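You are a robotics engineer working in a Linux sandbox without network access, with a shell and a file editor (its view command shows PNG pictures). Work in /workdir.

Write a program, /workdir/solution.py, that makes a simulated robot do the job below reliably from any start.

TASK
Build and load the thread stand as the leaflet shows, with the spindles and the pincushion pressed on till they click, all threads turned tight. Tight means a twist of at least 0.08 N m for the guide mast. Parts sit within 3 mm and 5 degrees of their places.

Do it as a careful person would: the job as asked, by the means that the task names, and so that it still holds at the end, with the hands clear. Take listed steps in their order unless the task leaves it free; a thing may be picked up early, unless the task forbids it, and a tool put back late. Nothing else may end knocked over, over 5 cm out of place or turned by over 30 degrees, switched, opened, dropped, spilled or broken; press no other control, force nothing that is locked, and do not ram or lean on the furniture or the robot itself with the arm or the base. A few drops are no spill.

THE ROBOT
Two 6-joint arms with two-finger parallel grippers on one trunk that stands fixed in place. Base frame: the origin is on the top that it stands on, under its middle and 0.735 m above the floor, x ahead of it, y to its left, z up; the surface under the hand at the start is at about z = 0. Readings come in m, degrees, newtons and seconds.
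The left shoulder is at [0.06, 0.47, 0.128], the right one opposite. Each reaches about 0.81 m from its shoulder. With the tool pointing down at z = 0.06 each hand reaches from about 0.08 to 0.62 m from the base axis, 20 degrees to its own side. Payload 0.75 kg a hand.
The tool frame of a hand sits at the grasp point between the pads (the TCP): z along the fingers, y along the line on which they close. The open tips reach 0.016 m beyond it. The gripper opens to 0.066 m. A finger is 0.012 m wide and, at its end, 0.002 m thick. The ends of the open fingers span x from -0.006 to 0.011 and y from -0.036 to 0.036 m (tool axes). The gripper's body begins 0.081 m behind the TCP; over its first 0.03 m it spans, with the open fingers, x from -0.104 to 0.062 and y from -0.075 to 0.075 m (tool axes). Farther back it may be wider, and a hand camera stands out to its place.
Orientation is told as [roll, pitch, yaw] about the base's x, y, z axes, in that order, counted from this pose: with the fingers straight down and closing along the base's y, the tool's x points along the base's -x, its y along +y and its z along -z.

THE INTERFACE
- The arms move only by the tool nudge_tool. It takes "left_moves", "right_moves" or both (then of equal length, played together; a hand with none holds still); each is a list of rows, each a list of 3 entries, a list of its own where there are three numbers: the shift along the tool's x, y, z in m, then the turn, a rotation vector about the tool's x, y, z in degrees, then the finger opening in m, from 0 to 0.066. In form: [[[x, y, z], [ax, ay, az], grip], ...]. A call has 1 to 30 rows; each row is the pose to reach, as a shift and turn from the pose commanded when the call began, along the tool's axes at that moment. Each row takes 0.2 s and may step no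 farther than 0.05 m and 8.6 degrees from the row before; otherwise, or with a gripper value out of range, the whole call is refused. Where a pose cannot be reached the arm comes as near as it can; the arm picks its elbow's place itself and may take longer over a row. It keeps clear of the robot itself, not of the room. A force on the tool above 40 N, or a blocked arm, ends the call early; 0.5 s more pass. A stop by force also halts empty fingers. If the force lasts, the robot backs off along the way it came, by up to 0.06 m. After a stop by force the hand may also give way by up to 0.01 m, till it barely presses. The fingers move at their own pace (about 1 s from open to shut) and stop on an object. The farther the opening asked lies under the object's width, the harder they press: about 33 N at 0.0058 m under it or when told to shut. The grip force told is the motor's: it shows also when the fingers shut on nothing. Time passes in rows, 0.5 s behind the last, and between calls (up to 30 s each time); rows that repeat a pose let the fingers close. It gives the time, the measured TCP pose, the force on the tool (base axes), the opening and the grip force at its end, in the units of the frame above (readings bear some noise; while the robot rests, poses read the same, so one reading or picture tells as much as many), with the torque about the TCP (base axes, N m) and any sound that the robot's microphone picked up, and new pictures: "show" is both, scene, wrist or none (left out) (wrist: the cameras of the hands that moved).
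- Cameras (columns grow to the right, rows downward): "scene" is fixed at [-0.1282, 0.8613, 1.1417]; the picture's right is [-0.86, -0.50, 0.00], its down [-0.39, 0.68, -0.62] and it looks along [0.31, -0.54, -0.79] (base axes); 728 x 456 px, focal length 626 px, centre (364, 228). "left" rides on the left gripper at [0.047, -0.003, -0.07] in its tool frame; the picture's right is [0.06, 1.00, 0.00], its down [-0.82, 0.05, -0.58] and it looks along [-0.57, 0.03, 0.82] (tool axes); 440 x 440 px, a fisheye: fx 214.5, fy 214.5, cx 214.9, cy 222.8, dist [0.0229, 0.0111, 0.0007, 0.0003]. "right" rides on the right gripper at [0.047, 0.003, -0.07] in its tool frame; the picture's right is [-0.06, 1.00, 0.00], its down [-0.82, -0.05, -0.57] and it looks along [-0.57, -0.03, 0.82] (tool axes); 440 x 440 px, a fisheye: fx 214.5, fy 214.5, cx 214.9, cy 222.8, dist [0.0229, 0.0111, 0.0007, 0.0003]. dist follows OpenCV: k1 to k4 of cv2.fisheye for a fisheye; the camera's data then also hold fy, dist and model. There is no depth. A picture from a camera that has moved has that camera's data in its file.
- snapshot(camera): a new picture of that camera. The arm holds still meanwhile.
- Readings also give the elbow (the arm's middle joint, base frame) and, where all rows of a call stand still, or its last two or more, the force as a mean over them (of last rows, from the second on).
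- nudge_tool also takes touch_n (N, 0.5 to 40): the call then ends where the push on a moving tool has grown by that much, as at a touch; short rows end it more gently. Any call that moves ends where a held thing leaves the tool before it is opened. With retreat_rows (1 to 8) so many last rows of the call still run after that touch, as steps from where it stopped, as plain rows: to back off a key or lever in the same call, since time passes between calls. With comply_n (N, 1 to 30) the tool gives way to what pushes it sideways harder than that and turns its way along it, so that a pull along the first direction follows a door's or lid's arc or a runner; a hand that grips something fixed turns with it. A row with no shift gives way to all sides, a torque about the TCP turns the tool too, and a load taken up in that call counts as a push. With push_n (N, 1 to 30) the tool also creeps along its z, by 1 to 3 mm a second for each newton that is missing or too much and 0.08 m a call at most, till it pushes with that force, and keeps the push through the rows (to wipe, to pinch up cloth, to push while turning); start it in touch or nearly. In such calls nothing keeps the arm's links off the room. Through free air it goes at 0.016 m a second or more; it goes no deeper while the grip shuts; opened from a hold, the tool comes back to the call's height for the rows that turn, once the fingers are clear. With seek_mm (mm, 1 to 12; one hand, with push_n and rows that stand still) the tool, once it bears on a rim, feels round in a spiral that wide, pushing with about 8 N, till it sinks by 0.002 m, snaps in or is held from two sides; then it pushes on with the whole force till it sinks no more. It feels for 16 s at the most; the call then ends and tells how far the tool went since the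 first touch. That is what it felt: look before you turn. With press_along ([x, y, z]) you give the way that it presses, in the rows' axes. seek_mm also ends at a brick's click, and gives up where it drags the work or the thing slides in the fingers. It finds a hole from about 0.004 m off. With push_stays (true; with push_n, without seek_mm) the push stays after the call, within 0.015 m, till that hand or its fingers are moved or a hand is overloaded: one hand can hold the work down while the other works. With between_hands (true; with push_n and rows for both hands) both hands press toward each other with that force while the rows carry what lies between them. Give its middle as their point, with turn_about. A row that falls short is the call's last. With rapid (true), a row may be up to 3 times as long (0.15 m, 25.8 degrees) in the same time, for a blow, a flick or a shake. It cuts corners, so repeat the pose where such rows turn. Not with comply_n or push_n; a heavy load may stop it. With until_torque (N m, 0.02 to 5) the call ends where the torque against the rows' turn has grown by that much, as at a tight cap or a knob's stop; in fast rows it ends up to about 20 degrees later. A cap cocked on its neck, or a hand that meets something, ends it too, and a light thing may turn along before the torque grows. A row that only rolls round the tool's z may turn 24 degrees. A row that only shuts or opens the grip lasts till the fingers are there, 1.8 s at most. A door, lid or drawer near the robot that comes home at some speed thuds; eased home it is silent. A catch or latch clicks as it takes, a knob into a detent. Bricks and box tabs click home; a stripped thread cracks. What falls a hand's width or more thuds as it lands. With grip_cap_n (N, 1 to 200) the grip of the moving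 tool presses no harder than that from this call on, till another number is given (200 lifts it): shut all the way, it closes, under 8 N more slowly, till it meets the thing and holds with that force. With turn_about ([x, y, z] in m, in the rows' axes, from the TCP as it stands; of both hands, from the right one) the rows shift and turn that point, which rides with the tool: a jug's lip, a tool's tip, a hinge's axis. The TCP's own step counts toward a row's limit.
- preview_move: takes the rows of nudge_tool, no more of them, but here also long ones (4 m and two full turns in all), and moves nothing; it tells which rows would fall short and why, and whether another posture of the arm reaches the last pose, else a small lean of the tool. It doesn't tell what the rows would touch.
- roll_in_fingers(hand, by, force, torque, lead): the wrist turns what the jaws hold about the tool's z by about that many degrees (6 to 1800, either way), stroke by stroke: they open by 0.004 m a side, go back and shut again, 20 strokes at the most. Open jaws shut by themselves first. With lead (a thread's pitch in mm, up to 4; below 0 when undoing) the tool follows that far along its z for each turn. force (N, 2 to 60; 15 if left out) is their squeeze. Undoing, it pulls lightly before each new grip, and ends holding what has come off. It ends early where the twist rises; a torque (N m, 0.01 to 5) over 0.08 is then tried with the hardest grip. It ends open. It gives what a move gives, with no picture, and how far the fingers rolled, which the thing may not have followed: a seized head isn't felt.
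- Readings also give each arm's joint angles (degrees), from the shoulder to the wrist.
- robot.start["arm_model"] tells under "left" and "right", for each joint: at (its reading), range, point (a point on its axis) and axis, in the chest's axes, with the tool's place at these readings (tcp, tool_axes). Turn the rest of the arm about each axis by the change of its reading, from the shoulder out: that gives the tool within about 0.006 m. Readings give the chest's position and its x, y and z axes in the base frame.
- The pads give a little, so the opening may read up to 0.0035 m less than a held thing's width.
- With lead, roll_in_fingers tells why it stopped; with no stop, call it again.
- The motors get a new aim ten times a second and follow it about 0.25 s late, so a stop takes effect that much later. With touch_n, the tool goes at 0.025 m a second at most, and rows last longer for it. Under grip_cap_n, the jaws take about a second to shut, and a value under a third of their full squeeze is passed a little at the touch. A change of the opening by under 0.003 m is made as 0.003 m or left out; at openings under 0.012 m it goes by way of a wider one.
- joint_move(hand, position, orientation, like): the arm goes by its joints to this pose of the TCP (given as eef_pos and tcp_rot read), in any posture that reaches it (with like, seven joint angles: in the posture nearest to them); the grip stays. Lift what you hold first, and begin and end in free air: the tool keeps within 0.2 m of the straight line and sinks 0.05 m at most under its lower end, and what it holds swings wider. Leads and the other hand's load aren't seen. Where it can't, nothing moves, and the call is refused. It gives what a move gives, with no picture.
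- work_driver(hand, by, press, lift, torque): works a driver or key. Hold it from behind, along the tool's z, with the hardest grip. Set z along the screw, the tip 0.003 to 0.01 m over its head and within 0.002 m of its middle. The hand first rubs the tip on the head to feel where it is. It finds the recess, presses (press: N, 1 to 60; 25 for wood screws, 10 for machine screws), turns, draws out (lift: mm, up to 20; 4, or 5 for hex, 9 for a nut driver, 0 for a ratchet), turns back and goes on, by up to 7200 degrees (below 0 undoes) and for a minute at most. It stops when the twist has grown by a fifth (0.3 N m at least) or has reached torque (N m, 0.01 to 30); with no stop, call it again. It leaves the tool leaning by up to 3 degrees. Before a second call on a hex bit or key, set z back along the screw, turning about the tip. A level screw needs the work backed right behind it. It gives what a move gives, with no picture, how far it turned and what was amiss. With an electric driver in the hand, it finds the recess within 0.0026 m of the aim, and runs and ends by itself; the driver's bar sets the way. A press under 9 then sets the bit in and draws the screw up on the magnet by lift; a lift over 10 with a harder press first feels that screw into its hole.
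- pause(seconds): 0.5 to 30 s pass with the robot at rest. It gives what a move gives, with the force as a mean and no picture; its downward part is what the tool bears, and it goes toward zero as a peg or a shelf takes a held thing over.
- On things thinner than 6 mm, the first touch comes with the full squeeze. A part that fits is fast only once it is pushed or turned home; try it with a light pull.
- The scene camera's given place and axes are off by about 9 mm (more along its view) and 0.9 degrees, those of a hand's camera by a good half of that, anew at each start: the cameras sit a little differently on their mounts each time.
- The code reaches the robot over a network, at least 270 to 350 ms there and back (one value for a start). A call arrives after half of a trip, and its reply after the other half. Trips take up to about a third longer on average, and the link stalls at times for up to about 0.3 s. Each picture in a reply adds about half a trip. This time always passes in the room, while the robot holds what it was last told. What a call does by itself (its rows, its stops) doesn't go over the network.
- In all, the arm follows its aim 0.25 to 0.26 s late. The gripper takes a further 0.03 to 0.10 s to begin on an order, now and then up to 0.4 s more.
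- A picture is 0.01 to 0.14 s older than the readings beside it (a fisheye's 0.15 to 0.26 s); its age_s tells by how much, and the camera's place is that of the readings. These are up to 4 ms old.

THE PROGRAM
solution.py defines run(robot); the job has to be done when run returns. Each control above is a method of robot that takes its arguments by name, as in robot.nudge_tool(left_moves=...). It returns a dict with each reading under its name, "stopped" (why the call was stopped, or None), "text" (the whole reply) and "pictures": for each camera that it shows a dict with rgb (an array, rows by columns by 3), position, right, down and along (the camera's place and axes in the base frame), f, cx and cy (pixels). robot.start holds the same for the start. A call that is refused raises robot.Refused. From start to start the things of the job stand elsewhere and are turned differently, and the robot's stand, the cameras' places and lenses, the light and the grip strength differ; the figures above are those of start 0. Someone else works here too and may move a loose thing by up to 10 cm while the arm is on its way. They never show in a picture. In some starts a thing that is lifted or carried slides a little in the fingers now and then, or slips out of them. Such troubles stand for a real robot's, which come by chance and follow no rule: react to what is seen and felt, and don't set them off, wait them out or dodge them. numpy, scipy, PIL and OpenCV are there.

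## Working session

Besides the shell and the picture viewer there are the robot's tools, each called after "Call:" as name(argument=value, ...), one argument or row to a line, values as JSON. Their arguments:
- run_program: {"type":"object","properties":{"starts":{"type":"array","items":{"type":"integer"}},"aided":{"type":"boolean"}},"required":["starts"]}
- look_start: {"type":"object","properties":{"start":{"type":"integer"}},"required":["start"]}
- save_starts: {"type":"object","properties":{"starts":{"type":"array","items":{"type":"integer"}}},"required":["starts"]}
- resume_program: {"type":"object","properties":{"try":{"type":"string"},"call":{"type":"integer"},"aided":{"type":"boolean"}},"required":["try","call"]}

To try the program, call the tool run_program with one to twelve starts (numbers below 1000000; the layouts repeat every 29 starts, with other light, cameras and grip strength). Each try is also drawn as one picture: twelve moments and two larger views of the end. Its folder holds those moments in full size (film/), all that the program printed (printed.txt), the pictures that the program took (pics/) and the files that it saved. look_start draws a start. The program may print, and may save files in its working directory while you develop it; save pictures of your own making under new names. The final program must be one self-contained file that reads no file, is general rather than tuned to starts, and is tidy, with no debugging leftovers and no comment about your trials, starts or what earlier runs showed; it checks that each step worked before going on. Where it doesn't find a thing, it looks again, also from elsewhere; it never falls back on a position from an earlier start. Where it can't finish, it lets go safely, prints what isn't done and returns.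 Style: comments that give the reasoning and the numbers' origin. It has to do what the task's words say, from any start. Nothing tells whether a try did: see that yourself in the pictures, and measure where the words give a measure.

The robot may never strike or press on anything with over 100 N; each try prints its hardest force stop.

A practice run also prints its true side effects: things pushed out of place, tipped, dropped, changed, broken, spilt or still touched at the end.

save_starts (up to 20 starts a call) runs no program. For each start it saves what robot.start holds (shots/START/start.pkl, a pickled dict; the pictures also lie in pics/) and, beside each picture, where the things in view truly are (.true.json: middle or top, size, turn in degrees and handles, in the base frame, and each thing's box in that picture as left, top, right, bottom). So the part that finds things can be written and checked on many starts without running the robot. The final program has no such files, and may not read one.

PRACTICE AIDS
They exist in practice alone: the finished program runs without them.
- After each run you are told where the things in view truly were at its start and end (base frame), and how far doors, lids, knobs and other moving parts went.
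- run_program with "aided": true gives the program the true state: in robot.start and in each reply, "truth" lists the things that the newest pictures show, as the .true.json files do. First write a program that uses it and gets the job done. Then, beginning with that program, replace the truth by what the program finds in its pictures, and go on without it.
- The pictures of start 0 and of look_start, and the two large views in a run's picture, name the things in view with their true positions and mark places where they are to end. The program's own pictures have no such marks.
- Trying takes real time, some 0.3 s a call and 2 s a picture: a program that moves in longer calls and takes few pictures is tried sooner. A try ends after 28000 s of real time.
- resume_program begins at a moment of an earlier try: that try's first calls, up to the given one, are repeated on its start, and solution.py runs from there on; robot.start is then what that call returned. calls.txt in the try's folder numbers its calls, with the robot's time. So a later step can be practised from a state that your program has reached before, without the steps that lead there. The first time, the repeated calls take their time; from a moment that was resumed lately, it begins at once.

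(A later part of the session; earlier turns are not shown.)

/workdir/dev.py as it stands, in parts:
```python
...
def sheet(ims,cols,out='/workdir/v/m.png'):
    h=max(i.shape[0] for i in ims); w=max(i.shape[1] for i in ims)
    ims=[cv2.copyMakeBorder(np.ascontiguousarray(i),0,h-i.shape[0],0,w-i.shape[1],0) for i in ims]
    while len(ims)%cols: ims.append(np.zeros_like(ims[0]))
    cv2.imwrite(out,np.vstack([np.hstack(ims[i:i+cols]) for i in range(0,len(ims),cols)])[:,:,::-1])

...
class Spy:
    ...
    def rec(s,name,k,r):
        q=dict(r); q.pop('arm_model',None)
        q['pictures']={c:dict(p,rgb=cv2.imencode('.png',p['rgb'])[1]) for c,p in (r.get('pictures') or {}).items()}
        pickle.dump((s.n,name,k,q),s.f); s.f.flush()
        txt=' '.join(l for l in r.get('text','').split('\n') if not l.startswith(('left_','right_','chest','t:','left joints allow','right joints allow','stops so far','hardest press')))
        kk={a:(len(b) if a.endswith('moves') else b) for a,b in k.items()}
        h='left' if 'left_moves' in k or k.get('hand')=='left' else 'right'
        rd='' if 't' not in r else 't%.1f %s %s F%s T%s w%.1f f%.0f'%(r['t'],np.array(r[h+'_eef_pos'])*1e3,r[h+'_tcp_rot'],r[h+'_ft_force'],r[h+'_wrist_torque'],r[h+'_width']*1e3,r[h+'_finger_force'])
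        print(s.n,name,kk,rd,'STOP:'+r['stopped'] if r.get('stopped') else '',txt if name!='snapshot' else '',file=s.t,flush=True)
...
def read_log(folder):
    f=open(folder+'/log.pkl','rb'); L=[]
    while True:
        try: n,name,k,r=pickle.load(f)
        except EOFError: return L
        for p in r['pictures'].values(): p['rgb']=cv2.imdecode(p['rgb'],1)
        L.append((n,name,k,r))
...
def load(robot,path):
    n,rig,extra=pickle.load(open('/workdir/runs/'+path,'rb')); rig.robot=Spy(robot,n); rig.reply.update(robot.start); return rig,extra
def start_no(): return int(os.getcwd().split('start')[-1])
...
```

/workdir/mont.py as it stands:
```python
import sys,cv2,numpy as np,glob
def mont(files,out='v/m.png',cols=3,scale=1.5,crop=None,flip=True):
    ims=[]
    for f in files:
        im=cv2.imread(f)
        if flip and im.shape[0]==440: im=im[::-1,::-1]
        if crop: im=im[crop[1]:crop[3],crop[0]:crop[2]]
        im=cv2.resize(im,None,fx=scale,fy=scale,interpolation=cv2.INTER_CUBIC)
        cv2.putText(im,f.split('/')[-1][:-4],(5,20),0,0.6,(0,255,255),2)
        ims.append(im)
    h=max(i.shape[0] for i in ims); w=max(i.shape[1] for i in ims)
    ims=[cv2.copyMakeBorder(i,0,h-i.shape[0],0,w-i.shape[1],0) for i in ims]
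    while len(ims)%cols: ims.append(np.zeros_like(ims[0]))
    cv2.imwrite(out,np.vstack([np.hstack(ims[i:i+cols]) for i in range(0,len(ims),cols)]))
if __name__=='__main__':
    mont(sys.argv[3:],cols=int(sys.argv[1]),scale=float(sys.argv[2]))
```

Call:
run_program(
  starts=[0,2,5,9,14,17,22,27],
  aided=true,
)

```text
start 0: the program ran to its end; ended at 3241 s after 1629 calls; force stops 0; side effects: none; picture: runs/038_start0/film.png
truly, at the start (base frame, m): thread stand base middle [0.399, -0.003, 0.024], turned -179.0 degrees; cone holder middle [0.347, 0.147, 0.024], turned -18.0 degrees; quilting thread cone middle [0.502, -0.246, 0.042], turned -2.0 degrees; large metal bobbin middle [0.36, -0.21, 0.015], turned 90.0 degrees; cone holder middle [0.375, 0.33, 0.024], turned 90.0 degrees; quilting thread cone middle [0.441, -0.126, 0.042], turned 126.0 degrees; large metal bobbin middle [0.32, -0.332, 0.015], turned 13.0 degrees; cone holder middle [0.317, 0.207, 0.024], turned 81.0 degrees; quilting thread cone middle [0.545, -0.391, 0.039], turned -48.0 degrees; large metal bobbin middle [0.369, -0.124, 0.015], turned 166.0 degrees; thread guide bar middle [0.304, 0.413, 0.014], turned -76.0 degrees; steel spindle middle [0.47, 0.375, 0.058], turned 90.0 degrees; steel spindle middle [0.47, 0.33, 0.058], turned 90.0 degrees; steel spindle middle [0.47, 0.285, 0.058], turned 90.0 degrees; guide mast middle [0.47, 0.42, 0.088], turned 90.0 degrees; guide mast middle [0.47, 0.24, 0.088], turned 90.0 degrees
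truly, at the end (base frame, m): thread stand base middle [0.289, 0.118, 0.024], turned 95.0 degrees; quilting thread cone middle [0.296, 0.049, 0.06], turned 160.0 degrees; large metal bobbin middle [0.341, 0.055, 0.029], turned -79.0 degrees; quilting thread cone middle [0.288, 0.118, 0.06], turned -165.0 degrees; large metal bobbin middle [0.335, 0.123, 0.029], turned 153.0 degrees; quilting thread cone middle [0.283, 0.184, 0.06], turned 83.0 degrees; large metal bobbin middle [0.33, 0.19, 0.029], turned -71.0 degrees; thread guide bar middle [0.314, 0.417, 0.019], turned -76.0 degrees; steel spindle middle [0.283, 0.186, 0.058], turned 29.0 degrees; guide mast middle [0.252, 0.005, 0.098], turned -71.0 degrees; guide mast middle [0.232, 0.224, 0.098], turned 66.0 degrees; red pincushion middle [0.322, 0.232, 0.037], turned -52.0 degrees; drilled parts block middle [0.464, 0.331, 0.02], turned -90.0 degrees; thread project board middle [0.38, 0.05, 0.005], turned -90.0 degrees
mast: the cone holder is no longer where it was
mast: the base is no longer where it was
DROP pink bobbin 1240 [ 299 -119  328]
pink bobbin: the pink bobbin slipped out of the right hand
guide bar: the guide bar slipped out of the left hand
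guide bar: the guide bar is no longer where it was
guide bar: a guide bar isn't found
guide bar: a guide bar isn't found
guide bar: a guide bar isn't found
guide bar: a guide bar isn't found
guide bar: a guide bar isn't found
GAVE UP a guide bar isn't found
DONE
calls 1628

start 2: the program ran to its end; ended at 2448 s after 1462 calls; force stops 0; side effects: none; picture: runs/038_start2/film.png
truly, at the start (base frame, m): thread stand base middle [0.381, 0.024, 0.024], turned 178.0 degrees; cone holder middle [0.386, 0.349, 0.024], turned -98.0 degrees; quilting thread cone middle [0.469, -0.494, 0.039], turned -16.0 degrees; large metal bobbin middle [0.325, -0.438, 0.015], turned -50.0 degrees; cone holder middle [0.564, 0.217, 0.02], turned 114.0 degrees; quilting thread cone middle [0.515, -0.21, 0.042], turned -145.0 degrees; large metal bobbin middle [0.317, -0.305, 0.015], turned -140.0 degrees; cone holder middle [0.561, 0.325, 0.021], turned -84.0 degrees; quilting thread cone middle [0.51, -0.392, 0.042], turned -32.0 degrees; large metal bobbin middle [0.365, -0.135, 0.015], turned 125.0 degrees; thread guide bar middle [0.25, 0.283, 0.014], turned -46.0 degrees; steel spindle middle [0.47, 0.275, 0.058], turned 90.0 degrees; steel spindle middle [0.47, 0.23, 0.058], turned 90.0 degrees; steel spindle middle [0.47, 0.185, 0.058], turned 90.0 degrees; guide mast middle [0.47, 0.32, 0.088], turned 90.0 degrees; guide mast middle [0.47, 0.14, 0.088], turned 90.0 degrees
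truly, at the end (base frame, m): thread stand base middle [0.31, 0.172, 0.024], turned 106.0 degrees; cone holder middle [0.408, 0.119, 0.022], turned -107.0 degrees; quilting thread cone middle [0.33, 0.105, 0.06], turned -131.0 degrees; large metal bobbin middle [0.373, 0.119, 0.029], turned 36.0 degrees; quilting thread cone middle [0.31, 0.171, 0.06], turned -45.0 degrees; large metal bobbin middle [0.354, 0.184, 0.029], turned -84.0 degrees; quilting thread cone middle [0.293, 0.238, 0.056], turned 45.0 degrees; large metal bobbin middle [0.335, 0.25, 0.029], turned 132.0 degrees; thread guide bar middle [0.265, 0.16, 0.163], turned -74.0 degrees; steel spindle middle [0.31, 0.172, 0.058], turned 114.0 degrees; steel spindle middle [0.292, 0.237, 0.058], turned -22.0 degrees; guide mast middle [0.294, 0.053, 0.098], turned -84.0 degrees; guide mast middle [0.235, 0.265, 0.098], turned -152.0 degrees; red pincushion middle [0.322, 0.289, 0.037], turned 59.0 degrees; drilled parts block middle [0.468, 0.232, 0.02], turned -90.0 degrees; thread project board middle [0.38, -0.05, 0.005], turned -90.0 degrees
DROP guide bar 74 [250 283  94]
mast: the guide bar slipped out of the left hand
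DROP mast 259 [483 435 231]
mast: the mast slipped out of the left hand
DROP pincushion 450 [238  51 208]
pincushion: the pincushion slipped out of the left hand
DROP cone holder 738 [331 108 168]
cone holder: the cone holder slipped out of the left hand
cone holder: no hand can move the cone holder as it seems to lie
cone holder: no hand can move the cone holder as it seems to lie
cone holder: the cone holder lies otherwise than it seemed
cone holder: no hand can move the cone holder as it seems to lie
cone holder: no hand can move the cone holder as it seems to lie
cone holder: no hand can move the cone holder as it seems to lie
cone holder: no hand can move the cone holder as it seems to lie
GAVE UP no hand can move the cone holder as it seems to lie
DROP guide bar 1403 [367 394 170]
guide bar: the guide bar slipped out of the left hand
DONE
calls 1461

start 5: the program ran to its end; ended at 1989 s after 1179 calls; force stops 0; side effects: none; picture: runs/038_start5/film.png
truly, at the start (base frame, m): thread stand base middle [0.405, -0.005, 0.024], turned 178.0 degrees; cone holder middle [0.527, 0.484, 0.021], turned -70.0 degrees; quilting thread cone middle [0.449, -0.406, 0.038], turned -85.0 degrees; large metal bobbin middle [0.324, -0.162, 0.015], turned 127.0 degrees; cone holder middle [0.553, 0.396, 0.021], turned -32.0 degrees; quilting thread cone middle [0.446, -0.152, 0.042], turned 2.0 degrees; large metal bobbin middle [0.342, -0.36, 0.015], turned 40.0 degrees; cone holder middle [0.345, 0.215, 0.024], turned 89.0 degrees; quilting thread cone middle [0.531, -0.385, 0.042], turned -86.0 degrees; large metal bobbin middle [0.331, -0.275, 0.015], turned 102.0 degrees; thread guide bar middle [0.185, 0.329, 0.012], turned -158.0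 degrees; steel spindle middle [0.463, 0.368, 0.058], turned 90.0 degrees; steel spindle middle [0.463, 0.323, 0.058], turned 90.0 degrees; steel spindle middle [0.464, 0.278, 0.058], turned 90.0 degrees; guide mast middle [0.463, 0.413, 0.088], turned 90.0 degrees; guide mast middle [0.464, 0.233, 0.088], turned 90.0 degrees
truly, at the end (base frame, m): thread stand base middle [0.312, 0.162, 0.024], turned 106.0 degrees; quilting thread cone middle [0.33, 0.097, 0.06], turned -142.0 degrees; large metal bobbin middle [0.375, 0.109, 0.029], turned -32.0 degrees; quilting thread cone middle [0.313, 0.162, 0.06], turned 59.0 degrees; large metal bobbin middle [0.356, 0.175, 0.029], turned -98.0 degrees; quilting thread cone middle [0.294, 0.226, 0.06], turned 7.0 degrees; large metal bobbin middle [0.338, 0.241, 0.029], turned -91.0 degrees; thread guide bar middle [0.267, 0.149, 0.163], turned -74.0 degrees; steel spindle middle [0.293, 0.228, 0.058], turned 37.0 degrees; steel spindle middle [0.312, 0.162, 0.058], turned 106.0 degrees; guide mast middle [0.297, 0.044, 0.098], turned 16.0 degrees; guide mast middle [0.237, 0.255, 0.098], turned 66.0 degrees; red pincushion middle [0.323, 0.28, 0.037], turned -87.0 degrees; drilled parts block middle [0.461, 0.324, 0.02], turned -89.0 degrees; thread project board middle [0.376, 0.043, 0.005], turned -90.0 degrees
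cone holder: the cone holder lies otherwise than it seemed
DROP beige bobbin 1017 [361 172 108]
beige bobbin: the beige bobbin slipped out of the left hand
DONE
calls 1178

start 9: the program ran to its end; ended at 3072 s after 1640 calls; force stops 0; side effects: none; picture: runs/038_start9/film.png
truly, at the start (base frame, m): thread stand base middle [0.38, -0.05, 0.024], turned -90.0 degrees; cone holder middle [0.335, 0.299, 0.024], turned -179.0 degrees; quilting thread cone middle [0.477, -0.28, 0.042], turned -47.0 degrees; large metal bobbin middle [0.324, -0.434, 0.015], turned 25.0 degrees; cone holder middle [0.51, 0.391, 0.021], turned -29.0 degrees; quilting thread cone middle [0.523, -0.192, 0.042], turned 11.0 degrees; large metal bobbin middle [0.316, -0.352, 0.015], turned -109.0 degrees; cone holder middle [0.438, 0.395, 0.02], turned -143.0 degrees; quilting thread cone middle [0.534, -0.508, 0.037], turned 146.0 degrees; large metal bobbin middle [0.375, -0.31, 0.015], turned -111.0 degrees; thread guide bar middle [0.188, 0.212, 0.011], turned -64.0 degrees; steel spindle middle [0.47, 0.275, 0.058], turned 90.0 degrees; steel spindle middle [0.47, 0.23, 0.058], turned 90.0 degrees; steel spindle middle [0.47, 0.185, 0.058], turned 90.0 degrees; guide mast middle [0.47, 0.32, 0.088], turned 90.0 degrees; guide mast middle [0.47, 0.14, 0.088], turned 90.0 degrees
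truly, at the end (base frame, m): thread stand base middle [0.268, 0.159, 0.024], turned -90.0 degrees; quilting thread cone middle [0.269, 0.226, 0.06], turned 106.0 degrees; large metal bobbin middle [0.222, 0.227, 0.029], turned 171.0 degrees; quilting thread cone middle [0.268, 0.159, 0.06], turned 43.0 degrees; large metal bobbin middle [0.222, 0.158, 0.029], turned 24.0 degrees; quilting thread cone middle [0.269, 0.092, 0.06], turned -77.0 degrees; large metal bobbin middle [0.222, 0.091, 0.029], turned -61.0 degrees; thread guide bar middle [0.315, 0.158, 0.163], turned -90.0 degrees; steel spindle middle [0.268, 0.227, 0.058], turned 69.0 degrees; steel spindle middle [0.268, 0.159, 0.058], turned 128.0 degrees; guide mast middle [0.315, 0.269, 0.098], turned 69.0 degrees; guide mast middle [0.315, 0.049, 0.098], turned -95.0 degrees; red pincushion middle [0.225, 0.049, 0.037], turned 3.0 degrees; drilled parts block middle [0.466, 0.232, 0.02], turned -90.0 degrees; thread project board middle [0.38, -0.05, 0.005], turned -90.0 degrees
DROP mast 252 [421 359 244]
mast: the mast slipped out of the left hand
mast: a mast isn't found
mast: a mast isn't found
DROP pincushion 582 [225  46  93]
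pincushion: the pincushion slipped out of the right hand
cone holder: the cone holder is no longer where it was
DROP blue cone 1014 [ 477 -281  137]
blue cone: the blue cone slipped out of the right hand
DROP beige cone 1129 [189 -19 156]
beige cone: the beige cone slipped out of the right hand
DROP guide bar 1575 [213 145 198]
guide bar: the guide bar slipped out of the left hand
DONE
calls 1639

start 14: the program ran to its end; ended at 6511 s after 2207 calls; force stops 0; side effects: none; picture: runs/038_start14/film.png
truly, at the start (base frame, m): thread stand base middle [0.425, -0.019, 0.024], turned -178.0 degrees; cone holder middle [0.355, 0.092, 0.024], turned 92.0 degrees; quilting thread cone middle [0.421, -0.407, 0.038], turned -10.0 degrees; large metal bobbin middle [0.31, -0.167, 0.015], turned -40.0 degrees; cone holder middle [0.346, 0.189, 0.024], turned -115.0 degrees; quilting thread cone middle [0.446, -0.145, 0.042], turned 11.0 degrees; large metal bobbin middle [0.334, -0.254, 0.015], turned 8.0 degrees; cone holder middle [0.389, 0.467, 0.024], turned 151.0 degrees; quilting thread cone middle [0.573, -0.272, 0.033], turned 115.0 degrees; large metal bobbin middle [0.321, -0.327, 0.015], turned -169.0 degrees; thread guide bar middle [0.184, 0.158, 0.012], turned 156.0 degrees; steel spindle middle [0.465, 0.368, 0.058], turned 90.0 degrees; steel spindle middle [0.465, 0.323, 0.058], turned 90.0 degrees; steel spindle middle [0.466, 0.278, 0.058], turned 90.0 degrees; guide mast middle [0.465, 0.413, 0.088], turned 90.0 degrees; guide mast middle [0.466, 0.233, 0.088], turned 90.0 degrees
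truly, at the end (base frame, m): thread stand base middle [0.284, 0.183, 0.024], turned -104.0 degrees; quilting thread cone middle [0.301, 0.248, 0.06], turned 125.0 degrees; large metal bobbin middle [0.255, 0.26, 0.029], turned 52.0 degrees; quilting thread cone middle [0.286, 0.181, 0.06], turned 67.0 degrees; large metal bobbin middle [0.239, 0.194, 0.029], turned 154.0 degrees; quilting thread cone middle [0.266, 0.119, 0.06], turned 67.0 degrees; large metal bobbin middle [0.222, 0.128, 0.029], turned -137.0 degrees; thread guide bar middle [0.329, 0.172, 0.163], turned 76.0 degrees; steel spindle middle [0.3, 0.249, 0.058], turned 111.0 degrees; steel spindle middle [0.61, 0.455, 0.004], turned 93.0 degrees; guide mast middle [0.356, 0.278, 0.098], turned 69.0 degrees; guide mast middle [0.302, 0.065, 0.098], turned 77.0 degrees; red pincushion middle [0.215, 0.087, 0.037], turned 39.0 degrees; drilled parts block middle [0.46, 0.326, 0.02], turned -90.0 degrees; thread project board middle [0.377, 0.043, 0.005], turned -90.0 degrees; leaflet middle [0.678, 0.146, 0.133], turned -88.0 degrees
DROP mast 252 [465 227 154]
DROP spindle 370 [549 441 153]
spindle: the spindle slipped out of the left hand
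spindle: a spindle isn't found
spindle: a spindle isn't found
spindle: a spindle isn't found
spindle: a spindle isn't found
spindle: a spindle isn't found
spindle: a spindle isn't found
spindle: a spindle isn't found
spindle: the spindle is no longer where it was
DROP spindle 976 [460 489 166]
spindle: the spindle slipped out of the left hand
spindle: a spindle isn't found
GAVE UP a spindle isn't found
spindle: a spindle isn't found
spindle: a spindle isn't found
spindle: a spindle isn't found
spindle: a spindle isn't found
DROP guide bar 2082 [139 176 164]
guide bar: the guide bar slipped out of the left hand
DONE
calls 2206

start 17: the program ran to its end; ended at 1956 s after 1261 calls; force stops 0; side effects: none; picture: runs/038_start17/film.png
truly, at the start (base frame, m): thread stand base middle [0.444, 0.068, 0.024], turned -85.0 degrees; cone holder middle [0.438, 0.482, 0.024], turned -9.0 degrees; quilting thread cone middle [0.535, -0.291, 0.042], turned -153.0 degrees; large metal bobbin middle [0.356, -0.128, 0.015], turned 178.0 degrees; cone holder middle [0.382, 0.473, 0.024], turned 169.0 degrees; quilting thread cone middle [0.421, -0.152, 0.042], turned 170.0 degrees; large metal bobbin middle [0.319, -0.073, 0.015], turned -59.0 degrees; cone holder middle [0.472, 0.547, 0.015], turned 0.0 degrees; quilting thread cone middle [0.404, -0.446, 0.033], turned 126.0 degrees; large metal bobbin middle [0.377, -0.364, 0.015], turned -139.0 degrees; thread guide bar middle [0.296, 0.414, 0.014], turned -74.0 degrees; steel spindle middle [0.476, 0.378, 0.058], turned 90.0 degrees; steel spindle middle [0.476, 0.333, 0.058], turned 90.0 degrees; steel spindle middle [0.476, 0.288, 0.058], turned 90.0 degrees; guide mast middle [0.476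, 0.423, 0.088], turned 90.0 degrees; guide mast middle [0.476, 0.243, 0.088], turned 90.0 degrees
truly, at the end (base frame, m): thread stand base middle [0.296, 0.143, 0.024], turned -29.0 degrees; quilting thread cone middle [0.237, 0.175, 0.06], turned -163.0 degrees; large metal bobbin middle [0.214, 0.135, 0.029], turned -152.0 degrees; quilting thread cone middle [0.296, 0.141, 0.06], turned -75.0 degrees; large metal bobbin middle [0.273, 0.103, 0.029], turned 53.0 degrees; quilting thread cone middle [0.356, 0.11, 0.06], turned 27.0 degrees; large metal bobbin middle [0.333, 0.07, 0.029], turned 53.0 degrees; thread guide bar middle [0.318, 0.184, 0.163], turned -29.0 degrees; steel spindle middle [0.296, 0.143, 0.058], turned 107.0 degrees; steel spindle middle [0.236, 0.176, 0.058], turned 126.0 degrees; guide mast middle [0.222, 0.237, 0.098], turned 43.0 degrees; guide mast middle [0.415, 0.13, 0.098], turned 51.0 degrees; red pincushion middle [0.371, 0.052, 0.037], turned -18.0 degrees; drilled parts block middle [0.472, 0.333, 0.02], turned -91.0 degrees; thread project board middle [0.385, 0.053, 0.005], turned -90.0 degrees
DROP pincushion 277 [273 -84 133]
pincushion: the pincushion slipped out of the right hand
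DROP spindle 409 [470 331 106]
DROP blue bobbin 942 [ 350 -104  167]
blue bobbin: the blue bobbin slipped out of the right hand
DONE
calls 1260

start 22: the program ran to its end; ended at 2240 s after 1367 calls; force stops 0; side effects: none; picture: runs/038_start22/film.png
truly, at the start (base frame, m): thread stand base middle [0.38, 0.05, 0.024], turned -90.0 degrees; cone holder middle [0.681, 0.396, 0.015], turned 67.0 degrees; quilting thread cone middle [0.503, -0.46, 0.033], turned -12.0 degrees; large metal bobbin middle [0.359, -0.366, 0.015], turned 89.0 degrees; cone holder middle [0.561, 0.373, 0.021], turned 47.0 degrees; quilting thread cone middle [0.518, 0.003, 0.042], turned -139.0 degrees; large metal bobbin middle [0.32, -0.201, 0.015], turned -107.0 degrees; cone holder middle [0.398, 0.453, 0.024], turned 170.0 degrees; quilting thread cone middle [0.42, -0.212, 0.042], turned -21.0 degrees; large metal bobbin middle [0.37, -0.135, 0.015], turned -88.0 degrees; thread guide bar middle [0.265, 0.439, 0.014], turned 102.0 degrees; steel spindle middle [0.47, 0.375, 0.058], turned 90.0 degrees; steel spindle middle [0.47, 0.33, 0.058], turned 90.0 degrees; steel spindle middle [0.47, 0.285, 0.058], turned 90.0 degrees; guide mast middle [0.47, 0.42, 0.088], turned 90.0 degrees; guide mast middle [0.47, 0.24, 0.088], turned 90.0 degrees
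truly, at the end (base frame, m): thread stand base middle [0.281, 0.182, 0.024], turned -89.0 degrees; quilting thread cone middle [0.28, 0.249, 0.06], turned 44.0 degrees; large metal bobbin middle [0.234, 0.249, 0.029], turned -142.0 degrees; quilting thread cone middle [0.283, 0.181, 0.06], turned -37.0 degrees; large metal bobbin middle [0.236, 0.181, 0.029], turned 23.0 degrees; quilting thread cone middle [0.283, 0.115, 0.06], turned 91.0 degrees; large metal bobbin middle [0.237, 0.112, 0.029], turned -60.0 degrees; thread guide bar middle [0.329, 0.182, 0.163], turned 91.0 degrees; steel spindle middle [0.12, 0.084, 0.004], turned 13.0 degrees; steel spindle middle [0.281, 0.182, 0.058], turned 124.0 degrees; steel spindle middle [0.28, 0.25, 0.058], turned 64.0 degrees; guide mast middle [0.326, 0.293, 0.098], turned 73.0 degrees; guide mast middle [0.331, 0.073, 0.098], turned 62.0 degrees; red pincushion middle [0.241, 0.071, 0.037], turned 123.0 degrees; drilled parts block middle [0.464, 0.331, 0.02], turned -91.0 degrees; thread project board middle [0.38, 0.05, 0.005], turned -90.0 degrees
DROP spindle 493 [476 366 116]
spindle: the spindle doesn't go on
spindle: the spindle can't be made out in the left hand
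spindle: the spindle can't be made out in the left hand
spindle: the spindle can't be made out in the left hand
spindle: the spindle can't be made out in the left hand
spindle: the spindle can't be made out in the left hand
spindle: the spindle can't be made out in the left hand
GAVE UP the spindle can't be made out in the left hand
DROP cone holder 814 [286 105 207]
cone holder: the cone holder slipped out of the left hand
DONE
calls 1366

start 27: the program ran to its end; ended at 2115 s after 1372 calls; force stops 0; side effects: none; picture: runs/038_start27/film.png
truly, at the start (base frame, m): thread stand base middle [0.38, 0.05, 0.024], turned -90.0 degrees; cone holder middle [0.531, 0.494, 0.02], turned -32.0 degrees; quilting thread cone middle [0.482, -0.394, 0.039], turned -10.0 degrees; large metal bobbin middle [0.312, -0.248, 0.015], turned -157.0 degrees; cone holder middle [0.32, 0.237, 0.024], turned -152.0 degrees; quilting thread cone middle [0.49, 0.113, 0.042], turned -165.0 degrees; large metal bobbin middle [0.329, -0.357, 0.015], turned -46.0 degrees; cone holder middle [0.39, 0.373, 0.024], turned 136.0 degrees; quilting thread cone middle [0.446, -0.247, 0.042], turned 66.0 degrees; large metal bobbin middle [0.311, -0.131, 0.015], turned -171.0 degrees; thread guide bar middle [0.291, 0.43, 0.014], turned 93.0 degrees; steel spindle middle [0.47, 0.375, 0.058], turned 90.0 degrees; steel spindle middle [0.47, 0.33, 0.058], turned 90.0 degrees; steel spindle middle [0.47, 0.285, 0.058], turned 90.0 degrees; guide mast middle [0.47, 0.42, 0.088], turned 90.0 degrees; guide mast middle [0.47, 0.24, 0.088], turned 90.0 degrees
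truly, at the end (base frame, m): thread stand base middle [0.265, 0.143, 0.024], turned -86.0 degrees; quilting thread cone middle [0.26, 0.212, 0.06], turned 106.0 degrees; large metal bobbin middle [0.215, 0.208, 0.029], turned -51.0 degrees; quilting thread cone middle [0.265, 0.142, 0.06], turned 151.0 degrees; large metal bobbin middle [0.218, 0.14, 0.029], turned 97.0 degrees; quilting thread cone middle [0.269, 0.076, 0.06], turned 35.0 degrees; large metal bobbin middle [0.223, 0.072, 0.029], turned -60.0 degrees; thread guide bar middle [0.311, 0.146, 0.163], turned 94.0 degrees; steel spindle middle [0.265, 0.143, 0.058], turned 126.0 degrees; steel spindle middle [0.261, 0.211, 0.058], turned 66.0 degrees; guide mast middle [0.305, 0.255, 0.098], turned 118.0 degrees; guide mast middle [0.319, 0.036, 0.098], turned 84.0 degrees; red pincushion middle [0.229, 0.03, 0.037], turned 122.0 degrees; drilled parts block middle [0.461, 0.331, 0.02], turned -92.0 degrees; thread project board middle [0.38, 0.05, 0.005], turned -90.0 degrees
mast: the mast doesn't go on
DROP mast 307 [535 360 227]
mast: the mast slipped out of the left hand
DONE
calls 1371
```

```bash
cd /workdir; grep -n "TROUBLE\|aside\|pick guide\|sight guide\|found guide" runs/038_start0/trace.txt | tail -40 | cut -c1-170
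```

```text
2895:  # found guide bar [318.95 423.22  13.5 ] tilt 0 merit 0.35
2899:  # found guide bar [310.73 415.67  13.5 ] tilt 0 merit 0.34
2903:  # found guide bar [309.84 415.86  13.5 ] tilt 0 merit 0.39
2907:  # found guide bar [309.84 415.86  13.5 ] tilt 0 merit 0.39
2911:  # found guide bar [320.26 416.33  13.5 ] tilt 0 merit 0.40
2916:  # found guide bar [320.26 416.33  13.5 ] tilt 0 merit 0.40
2921:  # found guide bar [320.26 416.33  13.5 ] tilt 0 merit 0.40
2927:  # found guide bar [320.26 416.33  13.5 ] tilt 0 merit 0.40
2932:  # found guide bar [320.26 416.33  13.5 ] tilt 0 merit 0.40
2937:  # found guide bar [320.26 416.33  13.5 ] tilt 0 merit 0.40
2941:  # found guide bar [320.26 416.33  13.5 ] tilt 0 merit 0.40
2947:  # found guide bar [320.26 416.33  13.5 ] tilt 0 merit 0.40
2954:  # found guide bar [320.26 416.33  13.5 ] tilt 0 merit 0.40
2959:  # found guide bar [320.26 416.33  13.5 ] tilt 0 merit 0.40
2963:  # found guide bar [320.26 416.33  13.5 ] tilt 0 merit 0.40
2968:  # found guide bar [320.26 416.33  13.5 ] tilt 0 merit 0.40
2973:  # found guide bar [320.26 416.33  13.5 ] tilt 0 merit 0.40
2977:  # found guide bar [320.26 416.33  13.5 ] tilt 0 merit 0.40
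2982:  # found guide bar [320.26 416.33  13.5 ] tilt 0 merit 0.40
2983:  # TROUBLE a guide bar isn't found
2992:  # found guide bar [316.95 430.3   13.5 ] tilt 0 merit 0.34
2996:  # found guide bar [310.27 415.66  13.5 ] tilt 0 merit 0.34
3000:  # found guide bar [309.25 416.09  13.5 ] tilt 0 merit 0.39
3004:  # found guide bar [309.27 416.04  13.5 ] tilt 0 merit 0.39
3008:  # found guide bar [319.68 416.92  13.5 ] tilt 0 merit 0.37
3013:  # found guide bar [319.68 416.92  13.5 ] tilt 0 merit 0.37
3017:  # found guide bar [319.21 417.65  13.5 ] tilt 0 merit 0.39
3023:  # found guide bar [319.21 417.65  13.5 ] tilt 0 merit 0.39
3028:  # found guide bar [319.68 416.92  13.5 ] tilt 0 merit 0.37
3033:  # found guide bar [319.68 416.92  13.5 ] tilt 0 merit 0.37
3037:  # found guide bar [319.68 416.92  13.5 ] tilt 0 merit 0.37
3043:  # found guide bar [319.68 416.92  13.5 ] tilt 0 merit 0.37
3050:  # found guide bar [319.68 416.92  13.5 ] tilt 0 merit 0.37
3055:  # found guide bar [319.68 416.92  13.5 ] tilt 0 merit 0.37
3059:  # found guide bar [319.68 416.92  13.5 ] tilt 0 merit 0.37
3064:  # found guide bar [319.68 416.92  13.5 ] tilt 0 merit 0.37
3069:  # found guide bar [319.68 416.92  13.5 ] tilt 0 merit 0.37
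3073:  # found guide bar [319.68 416.92  13.5 ] tilt 0 merit 0.37
3078:  # found guide bar [319.68 416.92  13.5 ] tilt 0 merit 0.37
3079:  # TROUBLE a guide bar isn't found
```

```bash
cd /workdir && n=$(grep -n "guide bar slipped" runs/038_start0/trace.txt | head -1 | cut -d: -f1); sed -n "$((n-32)),$((n+22))p" runs/038_start0/trace.txt | grep -v "creep" | cut -c1-200; ls runs/038_start0/ov_* | tail -8
```

```text
  # down pink bobbin [ 0.13 -0.01 -0.29] [ 0.5 -1.6  4.9]
1323 nudge_tool {'left_moves': 2} t2218.5 [333.7 190.   41.7] [-1.0, 9.2, -31.9] F[5.7, -4.3, 3.8] T[0.18, 0.29, 0.0] w23.8 f34  
1324 nudge_tool {'left_moves': 1} t2219.8 [334.  189.6  40.8] [-1.0, 8.9, -31.9] F[5.0, -4.5, -0.1] T[0.13, 0.19, -0.01] w33.9 f0  
1325 nudge_tool {'left_moves': 11} t2222.9 [332.3 189.7 108.6] [-1.2, 9.4, -32.3] F[-0.1, -1.1, -4.7] T[-0.22, -0.14, 0.04] w33.9 f0  
1326 snapshot {'camera': 'left'}   
  # learn [15. 59.  0.  0. 40.  0.  1. 23.  0.  0.] [17 70  0  0 43  0  3 30  0  0] 0.8
  # seated pink bobbin [ 0.14 -0.36  1.74] 0.78
  # checkpoint step14_1326 1326
  # fetch guide bar left 0.6/0.0
1327 nudge_tool {'left_moves': 18} t2228.3 [304.5 409.8 103.7] [-1.8, -0.7, -72.4] F[0.3, -0.2, 3.5] T[0.07, 0.2, -0.02] w27.7 f0  
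1328 snapshot {'camera': 'left'}   
  # learn [60. 35.  0.  0. 34.  0.  0.  0.  8. 19.  7.] [62 41  0  0 38  0  0  0 12 19  7] 2.3
  # sight guide bar [ 0.58 -1.18  0.  ] tilt 0 merit 0.91
1329 nudge_tool {'left_moves': 9} t2231.7 [305.4 408.6  48.4] [-1.9, -0.4, -72.4] F[1.7, 0.0, 3.7] T[0.12, 0.23, -0.07] w27.7 f0  
1330 snapshot {'camera': 'left'}   
  # learn [39. 19.  0.  0. 39.  0.  0.  0.  7. 10.  0.] [44 22  0  0 40  0  0  0 11 11  0] 2.0
  # sight guide bar [-0.18  0.1   0.  ] tilt 0 merit 0.90
1331 nudge_tool {'left_moves': 5} t2234.2 [302.8 409.3  33.1] [-2.9, 0.3, -72.0] F[1.7, -0.9, 2.9] T[0.06, 0.25, 0.04] w27.7 f0  
1332 nudge_tool {'left_moves': 1} t2235.3 [303.7 409.   31.9] [-2.5, 0.0, -71.7] F[4.6, -1.0, 0.5] T[0.05, 0.28, -0.06] w27.7 f0  
1333 nudge_tool {'left_moves': 1} t2236.4 [304.6 409.5  31.5] [-2.0, -0.1, -71.7] F[3.5, -1.3, 2.0] T[0.0, 0.26, 0.03] w27.7 f0  
1334 nudge_tool {'left_moves': 1} t2237.5 [304.4 409.4  30. ] [-1.9, -0.4, -71.8] F[4.3, -0.4, 1.6] T[0.13, 0.21, -0.04] w27.7 f0  
1335 nudge_tool {'left_moves': 1} t2238.6 [304.2 409.5  29.6] [-1.9, -0.4, -71.8] F[3.2, -1.5, 1.9] T[0.09, 0.22, -0.04] w27.7 f0  
1336 nudge_tool {'left_moves': 1} t2239.6 [304.  409.7  28.3] [-1.5, -0.4, -71.7] F[3.9, -0.9, 0.8] T[0.0, 0.24, 0.03] w27.7 f0  
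  # pick guide bar left [-0.02 -0.11 -0.4 ] lean 0
1337 nudge_tool {'left_moves': 1} t2240.9 [303.9 409.7  28.2] [-1.5, -0.4, -71.7] F[3.1, -1.7, 4.7] T[0.08, 0.3, -0.02] w19.1 f33  
1338 nudge_tool {'left_moves': 12} t2244.4 [300.9 409.6  99.1] [-1.4, -0.8, -71.9] F[-1.4, 0.5, 0.5] T[0.04, 0.13, 0.03] w0.0 f26 STOP:stopped in row 11 (left hand): the held thing left the tool; the 
  # TROUBLE the guide bar slipped out of the left hand
  # checkpoint trouble15_1338 1338
1339 nudge_tool {'left_moves': 1} t2245.7 [301.  409.5  99.1] [-1.4, -0.8, -71.9] F[-1.1, 0.1, -0.2] T[0.0, 0.06, 0.01] w14.8 f0  
1340 nudge_tool {'right_moves': 1} t2246.9 [ 339.3 -362.9  265.8] [-0.7, -1.2, 3.3] F[2.8, 1.4, 2.7] T[-0.1, 0.19, 0.01] w53.8 f0  
1341 nudge_tool {'left_moves': 17} t2251.3 [346.2 394.2 146.3] [-1.1, 22.5, -16.9] F[-6.9, 2.9, -2.7] T[-0.12, -0.21, -0.05] w65.5 f0  
1342 snapshot {'camera': 'left'}   
  # learn [45. 37.  0.  0. 11.  0.  0.  0.  0.  0.  0.] [48 38  0  0 11  0  0  0  0  0  0] 1.6
  # found guide bar [317.94 432.8   13.5 ] tilt 0 merit 0.31
1343 nudge_tool {'left_moves': 10} t2255.3 [431.7 347.  155.6] [1.0, 22.0, 23.5] F[-7.7, 1.6, -1.3] T[0.08, 0.04, -0.04] w65.5 f0  
1344 snapshot {'camera': 'left'}   
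  # learn [40. 84.  0.  0. 36.  0.  0.  0.  0. 28. 26.] [41 94  0  0 37  0  0  0  0 29 31] 1.9
  # found guide bar [312.19 413.97  13.5 ] tilt 0 merit 0.36
1345 nudge_tool {'left_moves': 7} t2258.7 [435.9 500.5 153.4] [-1.0, 21.0, 3.7] F[9.9, 0.6, 0.6] T[-0.07, -0.21, 0.04] w65.5 f0  
1346 snapshot {'camera': 'left'}   
  # learn [24. 25.  0.  0. 11.  0.  0.  0.  0.  0.  0.] [26 27  0  0 11  0  0  0  0  0  0] 1.9
  # found guide bar [312.25 414.09  13.5 ] tilt 0 merit 0.36
1347 nudge_tool {'left_moves': 25} t2265.7 [200.2 286.8 156.2] [-1.6, 20.7, -77.5] F[1.1, 0.9, 4.6] T[0.21, 0.12, 0.04] w65.5 f0  
1348 snapshot {'camera': 'left'}   
  # learn [85. 77.  0. 34. 11.  4.  0.  6.  0.  6. 25.] [87 86  0 45 13  8  0  9  0  7 26] 2.3
  # found guide bar [320.44 416.12  13.5 ] tilt 0 merit 0.46
  # fetch guide bar left 2.1/0.7
1349 nudge_tool {'left_moves': 12} t2270.2 [317.4 416.  104.4] [-1.6, -0.2, -71.9] F[0.4, -0.8, 4.3] T[0.09, 0.2, -0.08] w27.7 f0  
1350 snapshot {'camera': 'left'}   
runs/038_start0/ov_1279_pink_bobbin.jpg
runs/038_start0/ov_1290_pink_bobbin.jpg
runs/038_start0/ov_1293_pink_bobbin.jpg
runs/038_start0/ov_1295_pink_bobbin.jpg
runs/038_start0/ov_1326_pink_bobbin.jpg
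runs/038_start0/ov_1328_guide_bar.jpg
runs/038_start0/ov_1330_guide_bar.jpg
runs/038_start0/ov_1350_guide_bar.jpg
```

```bash
cd /workdir && ls runs/038_start0/pics | grep png | sort -n | awk -F_ '$1>=1328 && $1<=1360' | tr '\n' ' '; python3 mont.py 3 1.1 runs/038_start0/pics/{1330,1342,1344,1348,1350,1354}_left.png
```

```text
1328_right.png 1339_right.png 1343_left.png 1345_left.png 1356_left.png 1360_left.png [ WARN:0@0.008] global loadsave.cpp:275 findDecoder imread_('runs/038_start0/pics/1330_left.png'): can't open/read file: check file path/integrity
Traceback (most recent call last):
  File "/workdir/mont.py", line 16, in <module>
    mont(sys.argv[3:],cols=int(sys.argv[1]),scale=float(sys.argv[2]))
    ~~~~^^^^^^^^^^^^^^^^^^^^^^^^^^^^^^^^^^^^^^^^^^^^^^^^^^^^^^^^^^^^^
  File "/workdir/mont.py", line 6, in mont
    if flip and im.shape[0]==440: im=im[::-1,::-1]
                ^^^^^^^^
AttributeError: 'NoneType' object has no attribute 'shape'
```

View /workdir/v/m.png

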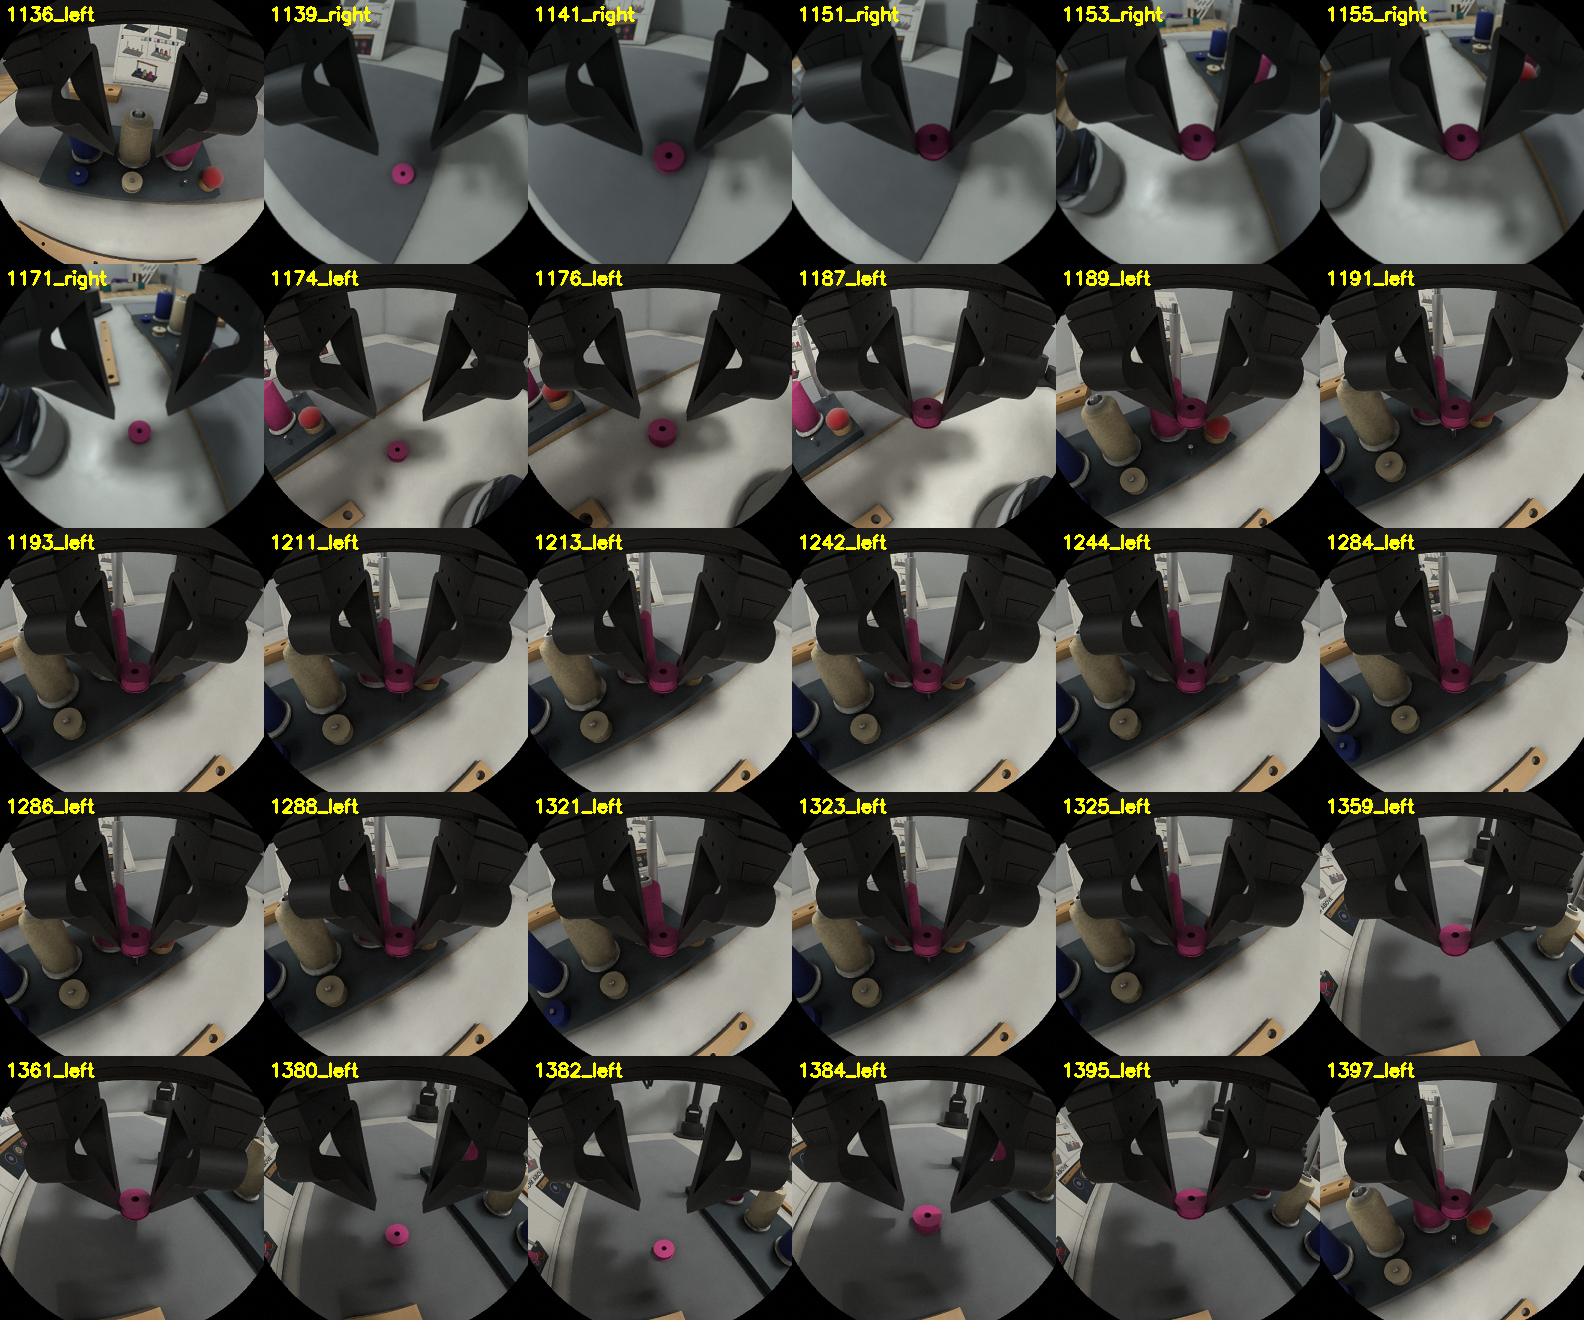

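```bash
cd /workdir && cat > lp.py <<'EOF'
"""lp.py RUN cols scale n1 n2 ... : montage of the logged pictures of these calls"""
from dev import *
L={n:r for n,name,k,r in read_log('/workdir/runs/'+sys.argv[1])}; ims=[]
for n in map(int,sys.argv[4:]):
    for c,p in L[n]['pictures'].items():
        im=p['rgb'] if c=='scene' else p['rgb'][::-1,::-1]
        im=cv2.resize(np.uint8(255*(im/255)**.8),None,fx=float(sys.argv[3]),fy=float(sys.argv[3]),interpolation=cv2.INTER_CUBIC); cv2.putText(im,str(n),(5,20),0,.6,(255,255,0),2); ims.append(im)
sheet(ims,int(sys.argv[2]))
EOF
python3 lp.py 038_start0 3 1.0 1342 1344 1350
```

```text
(no output)
```

View /workdir/v/m.png

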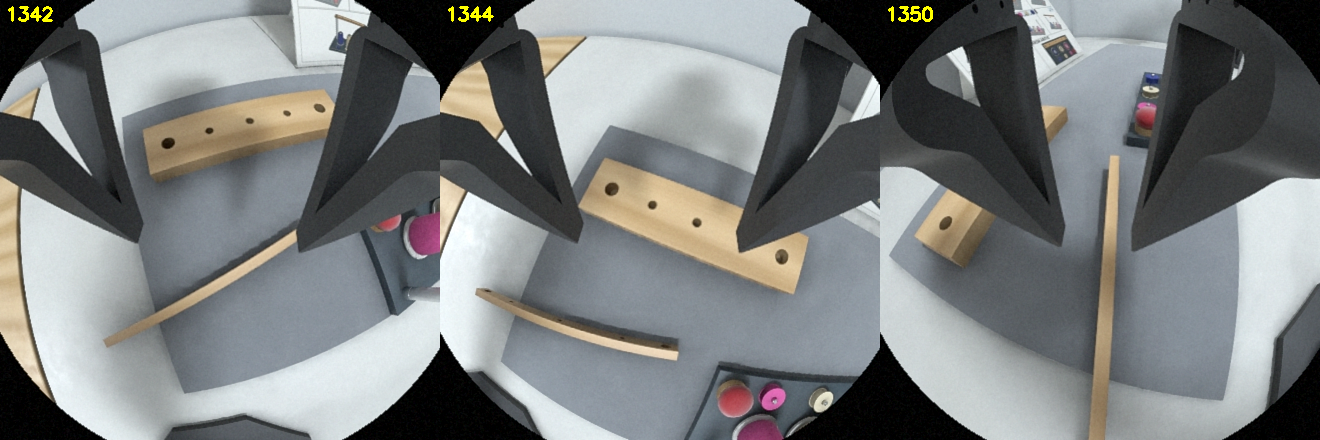

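```bash
cd /workdir && n=$(grep -n "cone holder slipped" runs/038_start2/trace.txt | head -1 | cut -d: -f1); sed -n "$n,$((n+110))p" runs/038_start2/trace.txt | grep "#" | grep -v "creep\|learn" | cut -c1-150 | head -40; ls runs/038_start2/cp_trouble* runs/038_start14/cp_trouble* runs/038_start22/cp_trouble*| tr '\n' ' '; sed -n "$n,$((n+70))p" runs/038_start2/trace.txt | grep snapshot | cut -d' ' -f1 | tr '\n' ' '
```

```text
  # TROUBLE the cone holder slipped out of the left hand
  # checkpoint trouble6_738 738
  # seated cone holder [0. 0. 0.] 0.00
  # seated cone holder [ 0.98  0.96 -0.58] 0.24
  # seated cone holder [-0.19 -0.15  0.62] 0.16
  # found cone holder [410.96 119.42  23.78] tilt 130 merit 0.50
  # fetch cone holder left 1.1/0.3
  # sight cone holder [ 0.28 -0.52 -2.03] tilt 24 merit 0.62
  # sight cone holder [ 0.18 -0.08  1.66] tilt 22 merit 0.76
  # pick cone holder left [-0.03 -0.88  0.29] lean 9
  # in hand cone holder [-0.9 -0.1 -0.1 -0.4 -0.  -0. ] 0.92 0.92
  # in hand cone holder [ 0.1  0.  -0.2 -0.1  0.1 -0. ] 0.81 0.81
  # in hand cone holder [ 0.   0.  -0.1 -0.1  0.  -0. ] 0.87 0.87
  # peck cone holder 0 [-0.24  0.23] sunk 8.7 [ 3.4 -2.2  2.5]
  # down cone holder [  0.     0.   -71.34] [ 3.4 -2.2  2.5]
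  # seated cone holder [-0.21 -0.04  1.15] 0.75
  # checkpoint step6_784 784
  # fetch cone holder left 1.2/0.2
  # sight cone holder [-2.88  0.84 -0.1 ] tilt 20 merit 0.80
  # sight cone holder [2.39 0.09 0.56] tilt 19 merit 0.65
  # pick cone holder left [ 0.   -0.18 -0.04] lean 17
runs/038_start14/cp_trouble15_2082.pkl runs/038_start14/cp_trouble3_370.pkl runs/038_start14/cp_trouble3_429.pkl runs/038_start14/cp_trouble3_490.pkl runs/038_start14/cp_trouble3_553.pkl runs/038_start14/cp_trouble4_1032.pkl runs/038_start14/cp_trouble4_683.pkl runs/038_start14/cp_trouble4_747.pkl runs/038_start14/cp_trouble4_806.pkl runs/038_start14/cp_trouble4_867.pkl runs/038_start14/cp_trouble4_892.pkl runs/038_start14/cp_trouble4_976.pkl runs/038_start14/cp_trouble5_1032.pkl runs/038_start14/cp_trouble5_1083.pkl runs/038_start14/cp_trouble5_1143.pkl runs/038_start14/cp_trouble5_1203.pkl runs/038_start2/cp_trouble0_74.pkl runs/038_start2/cp_trouble15_1403.pkl runs/038_start2/cp_trouble1_259.pkl runs/038_start2/cp_trouble2_450.pkl runs/038_start2/cp_trouble6_738.pkl runs/038_start2/cp_trouble8_821.pkl runs/038_start2/cp_trouble8_825.pkl runs/038_start2/cp_trouble8_833.pkl runs/038_start2/cp_trouble8_835.pkl runs/038_start2/cp_trouble8_839.pkl runs/038_start2/cp_trouble8_843.pkl runs/038_start2/cp_trouble8_847.pkl runs/038_start22/cp_trouble5_573.pkl runs/038_start22/cp_trouble5_590.pkl runs/038_start22/cp_trouble5_607.pkl runs/038_start22/cp_trouble5_614.pkl runs/038_start22/cp_trouble5_621.pkl runs/038_start22/cp_trouble5_628.pkl runs/038_start22/cp_trouble5_635.pkl runs/038_start22/cp_trouble8_814.pkl 742 744 747 750 752 758 761 763 765 
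```

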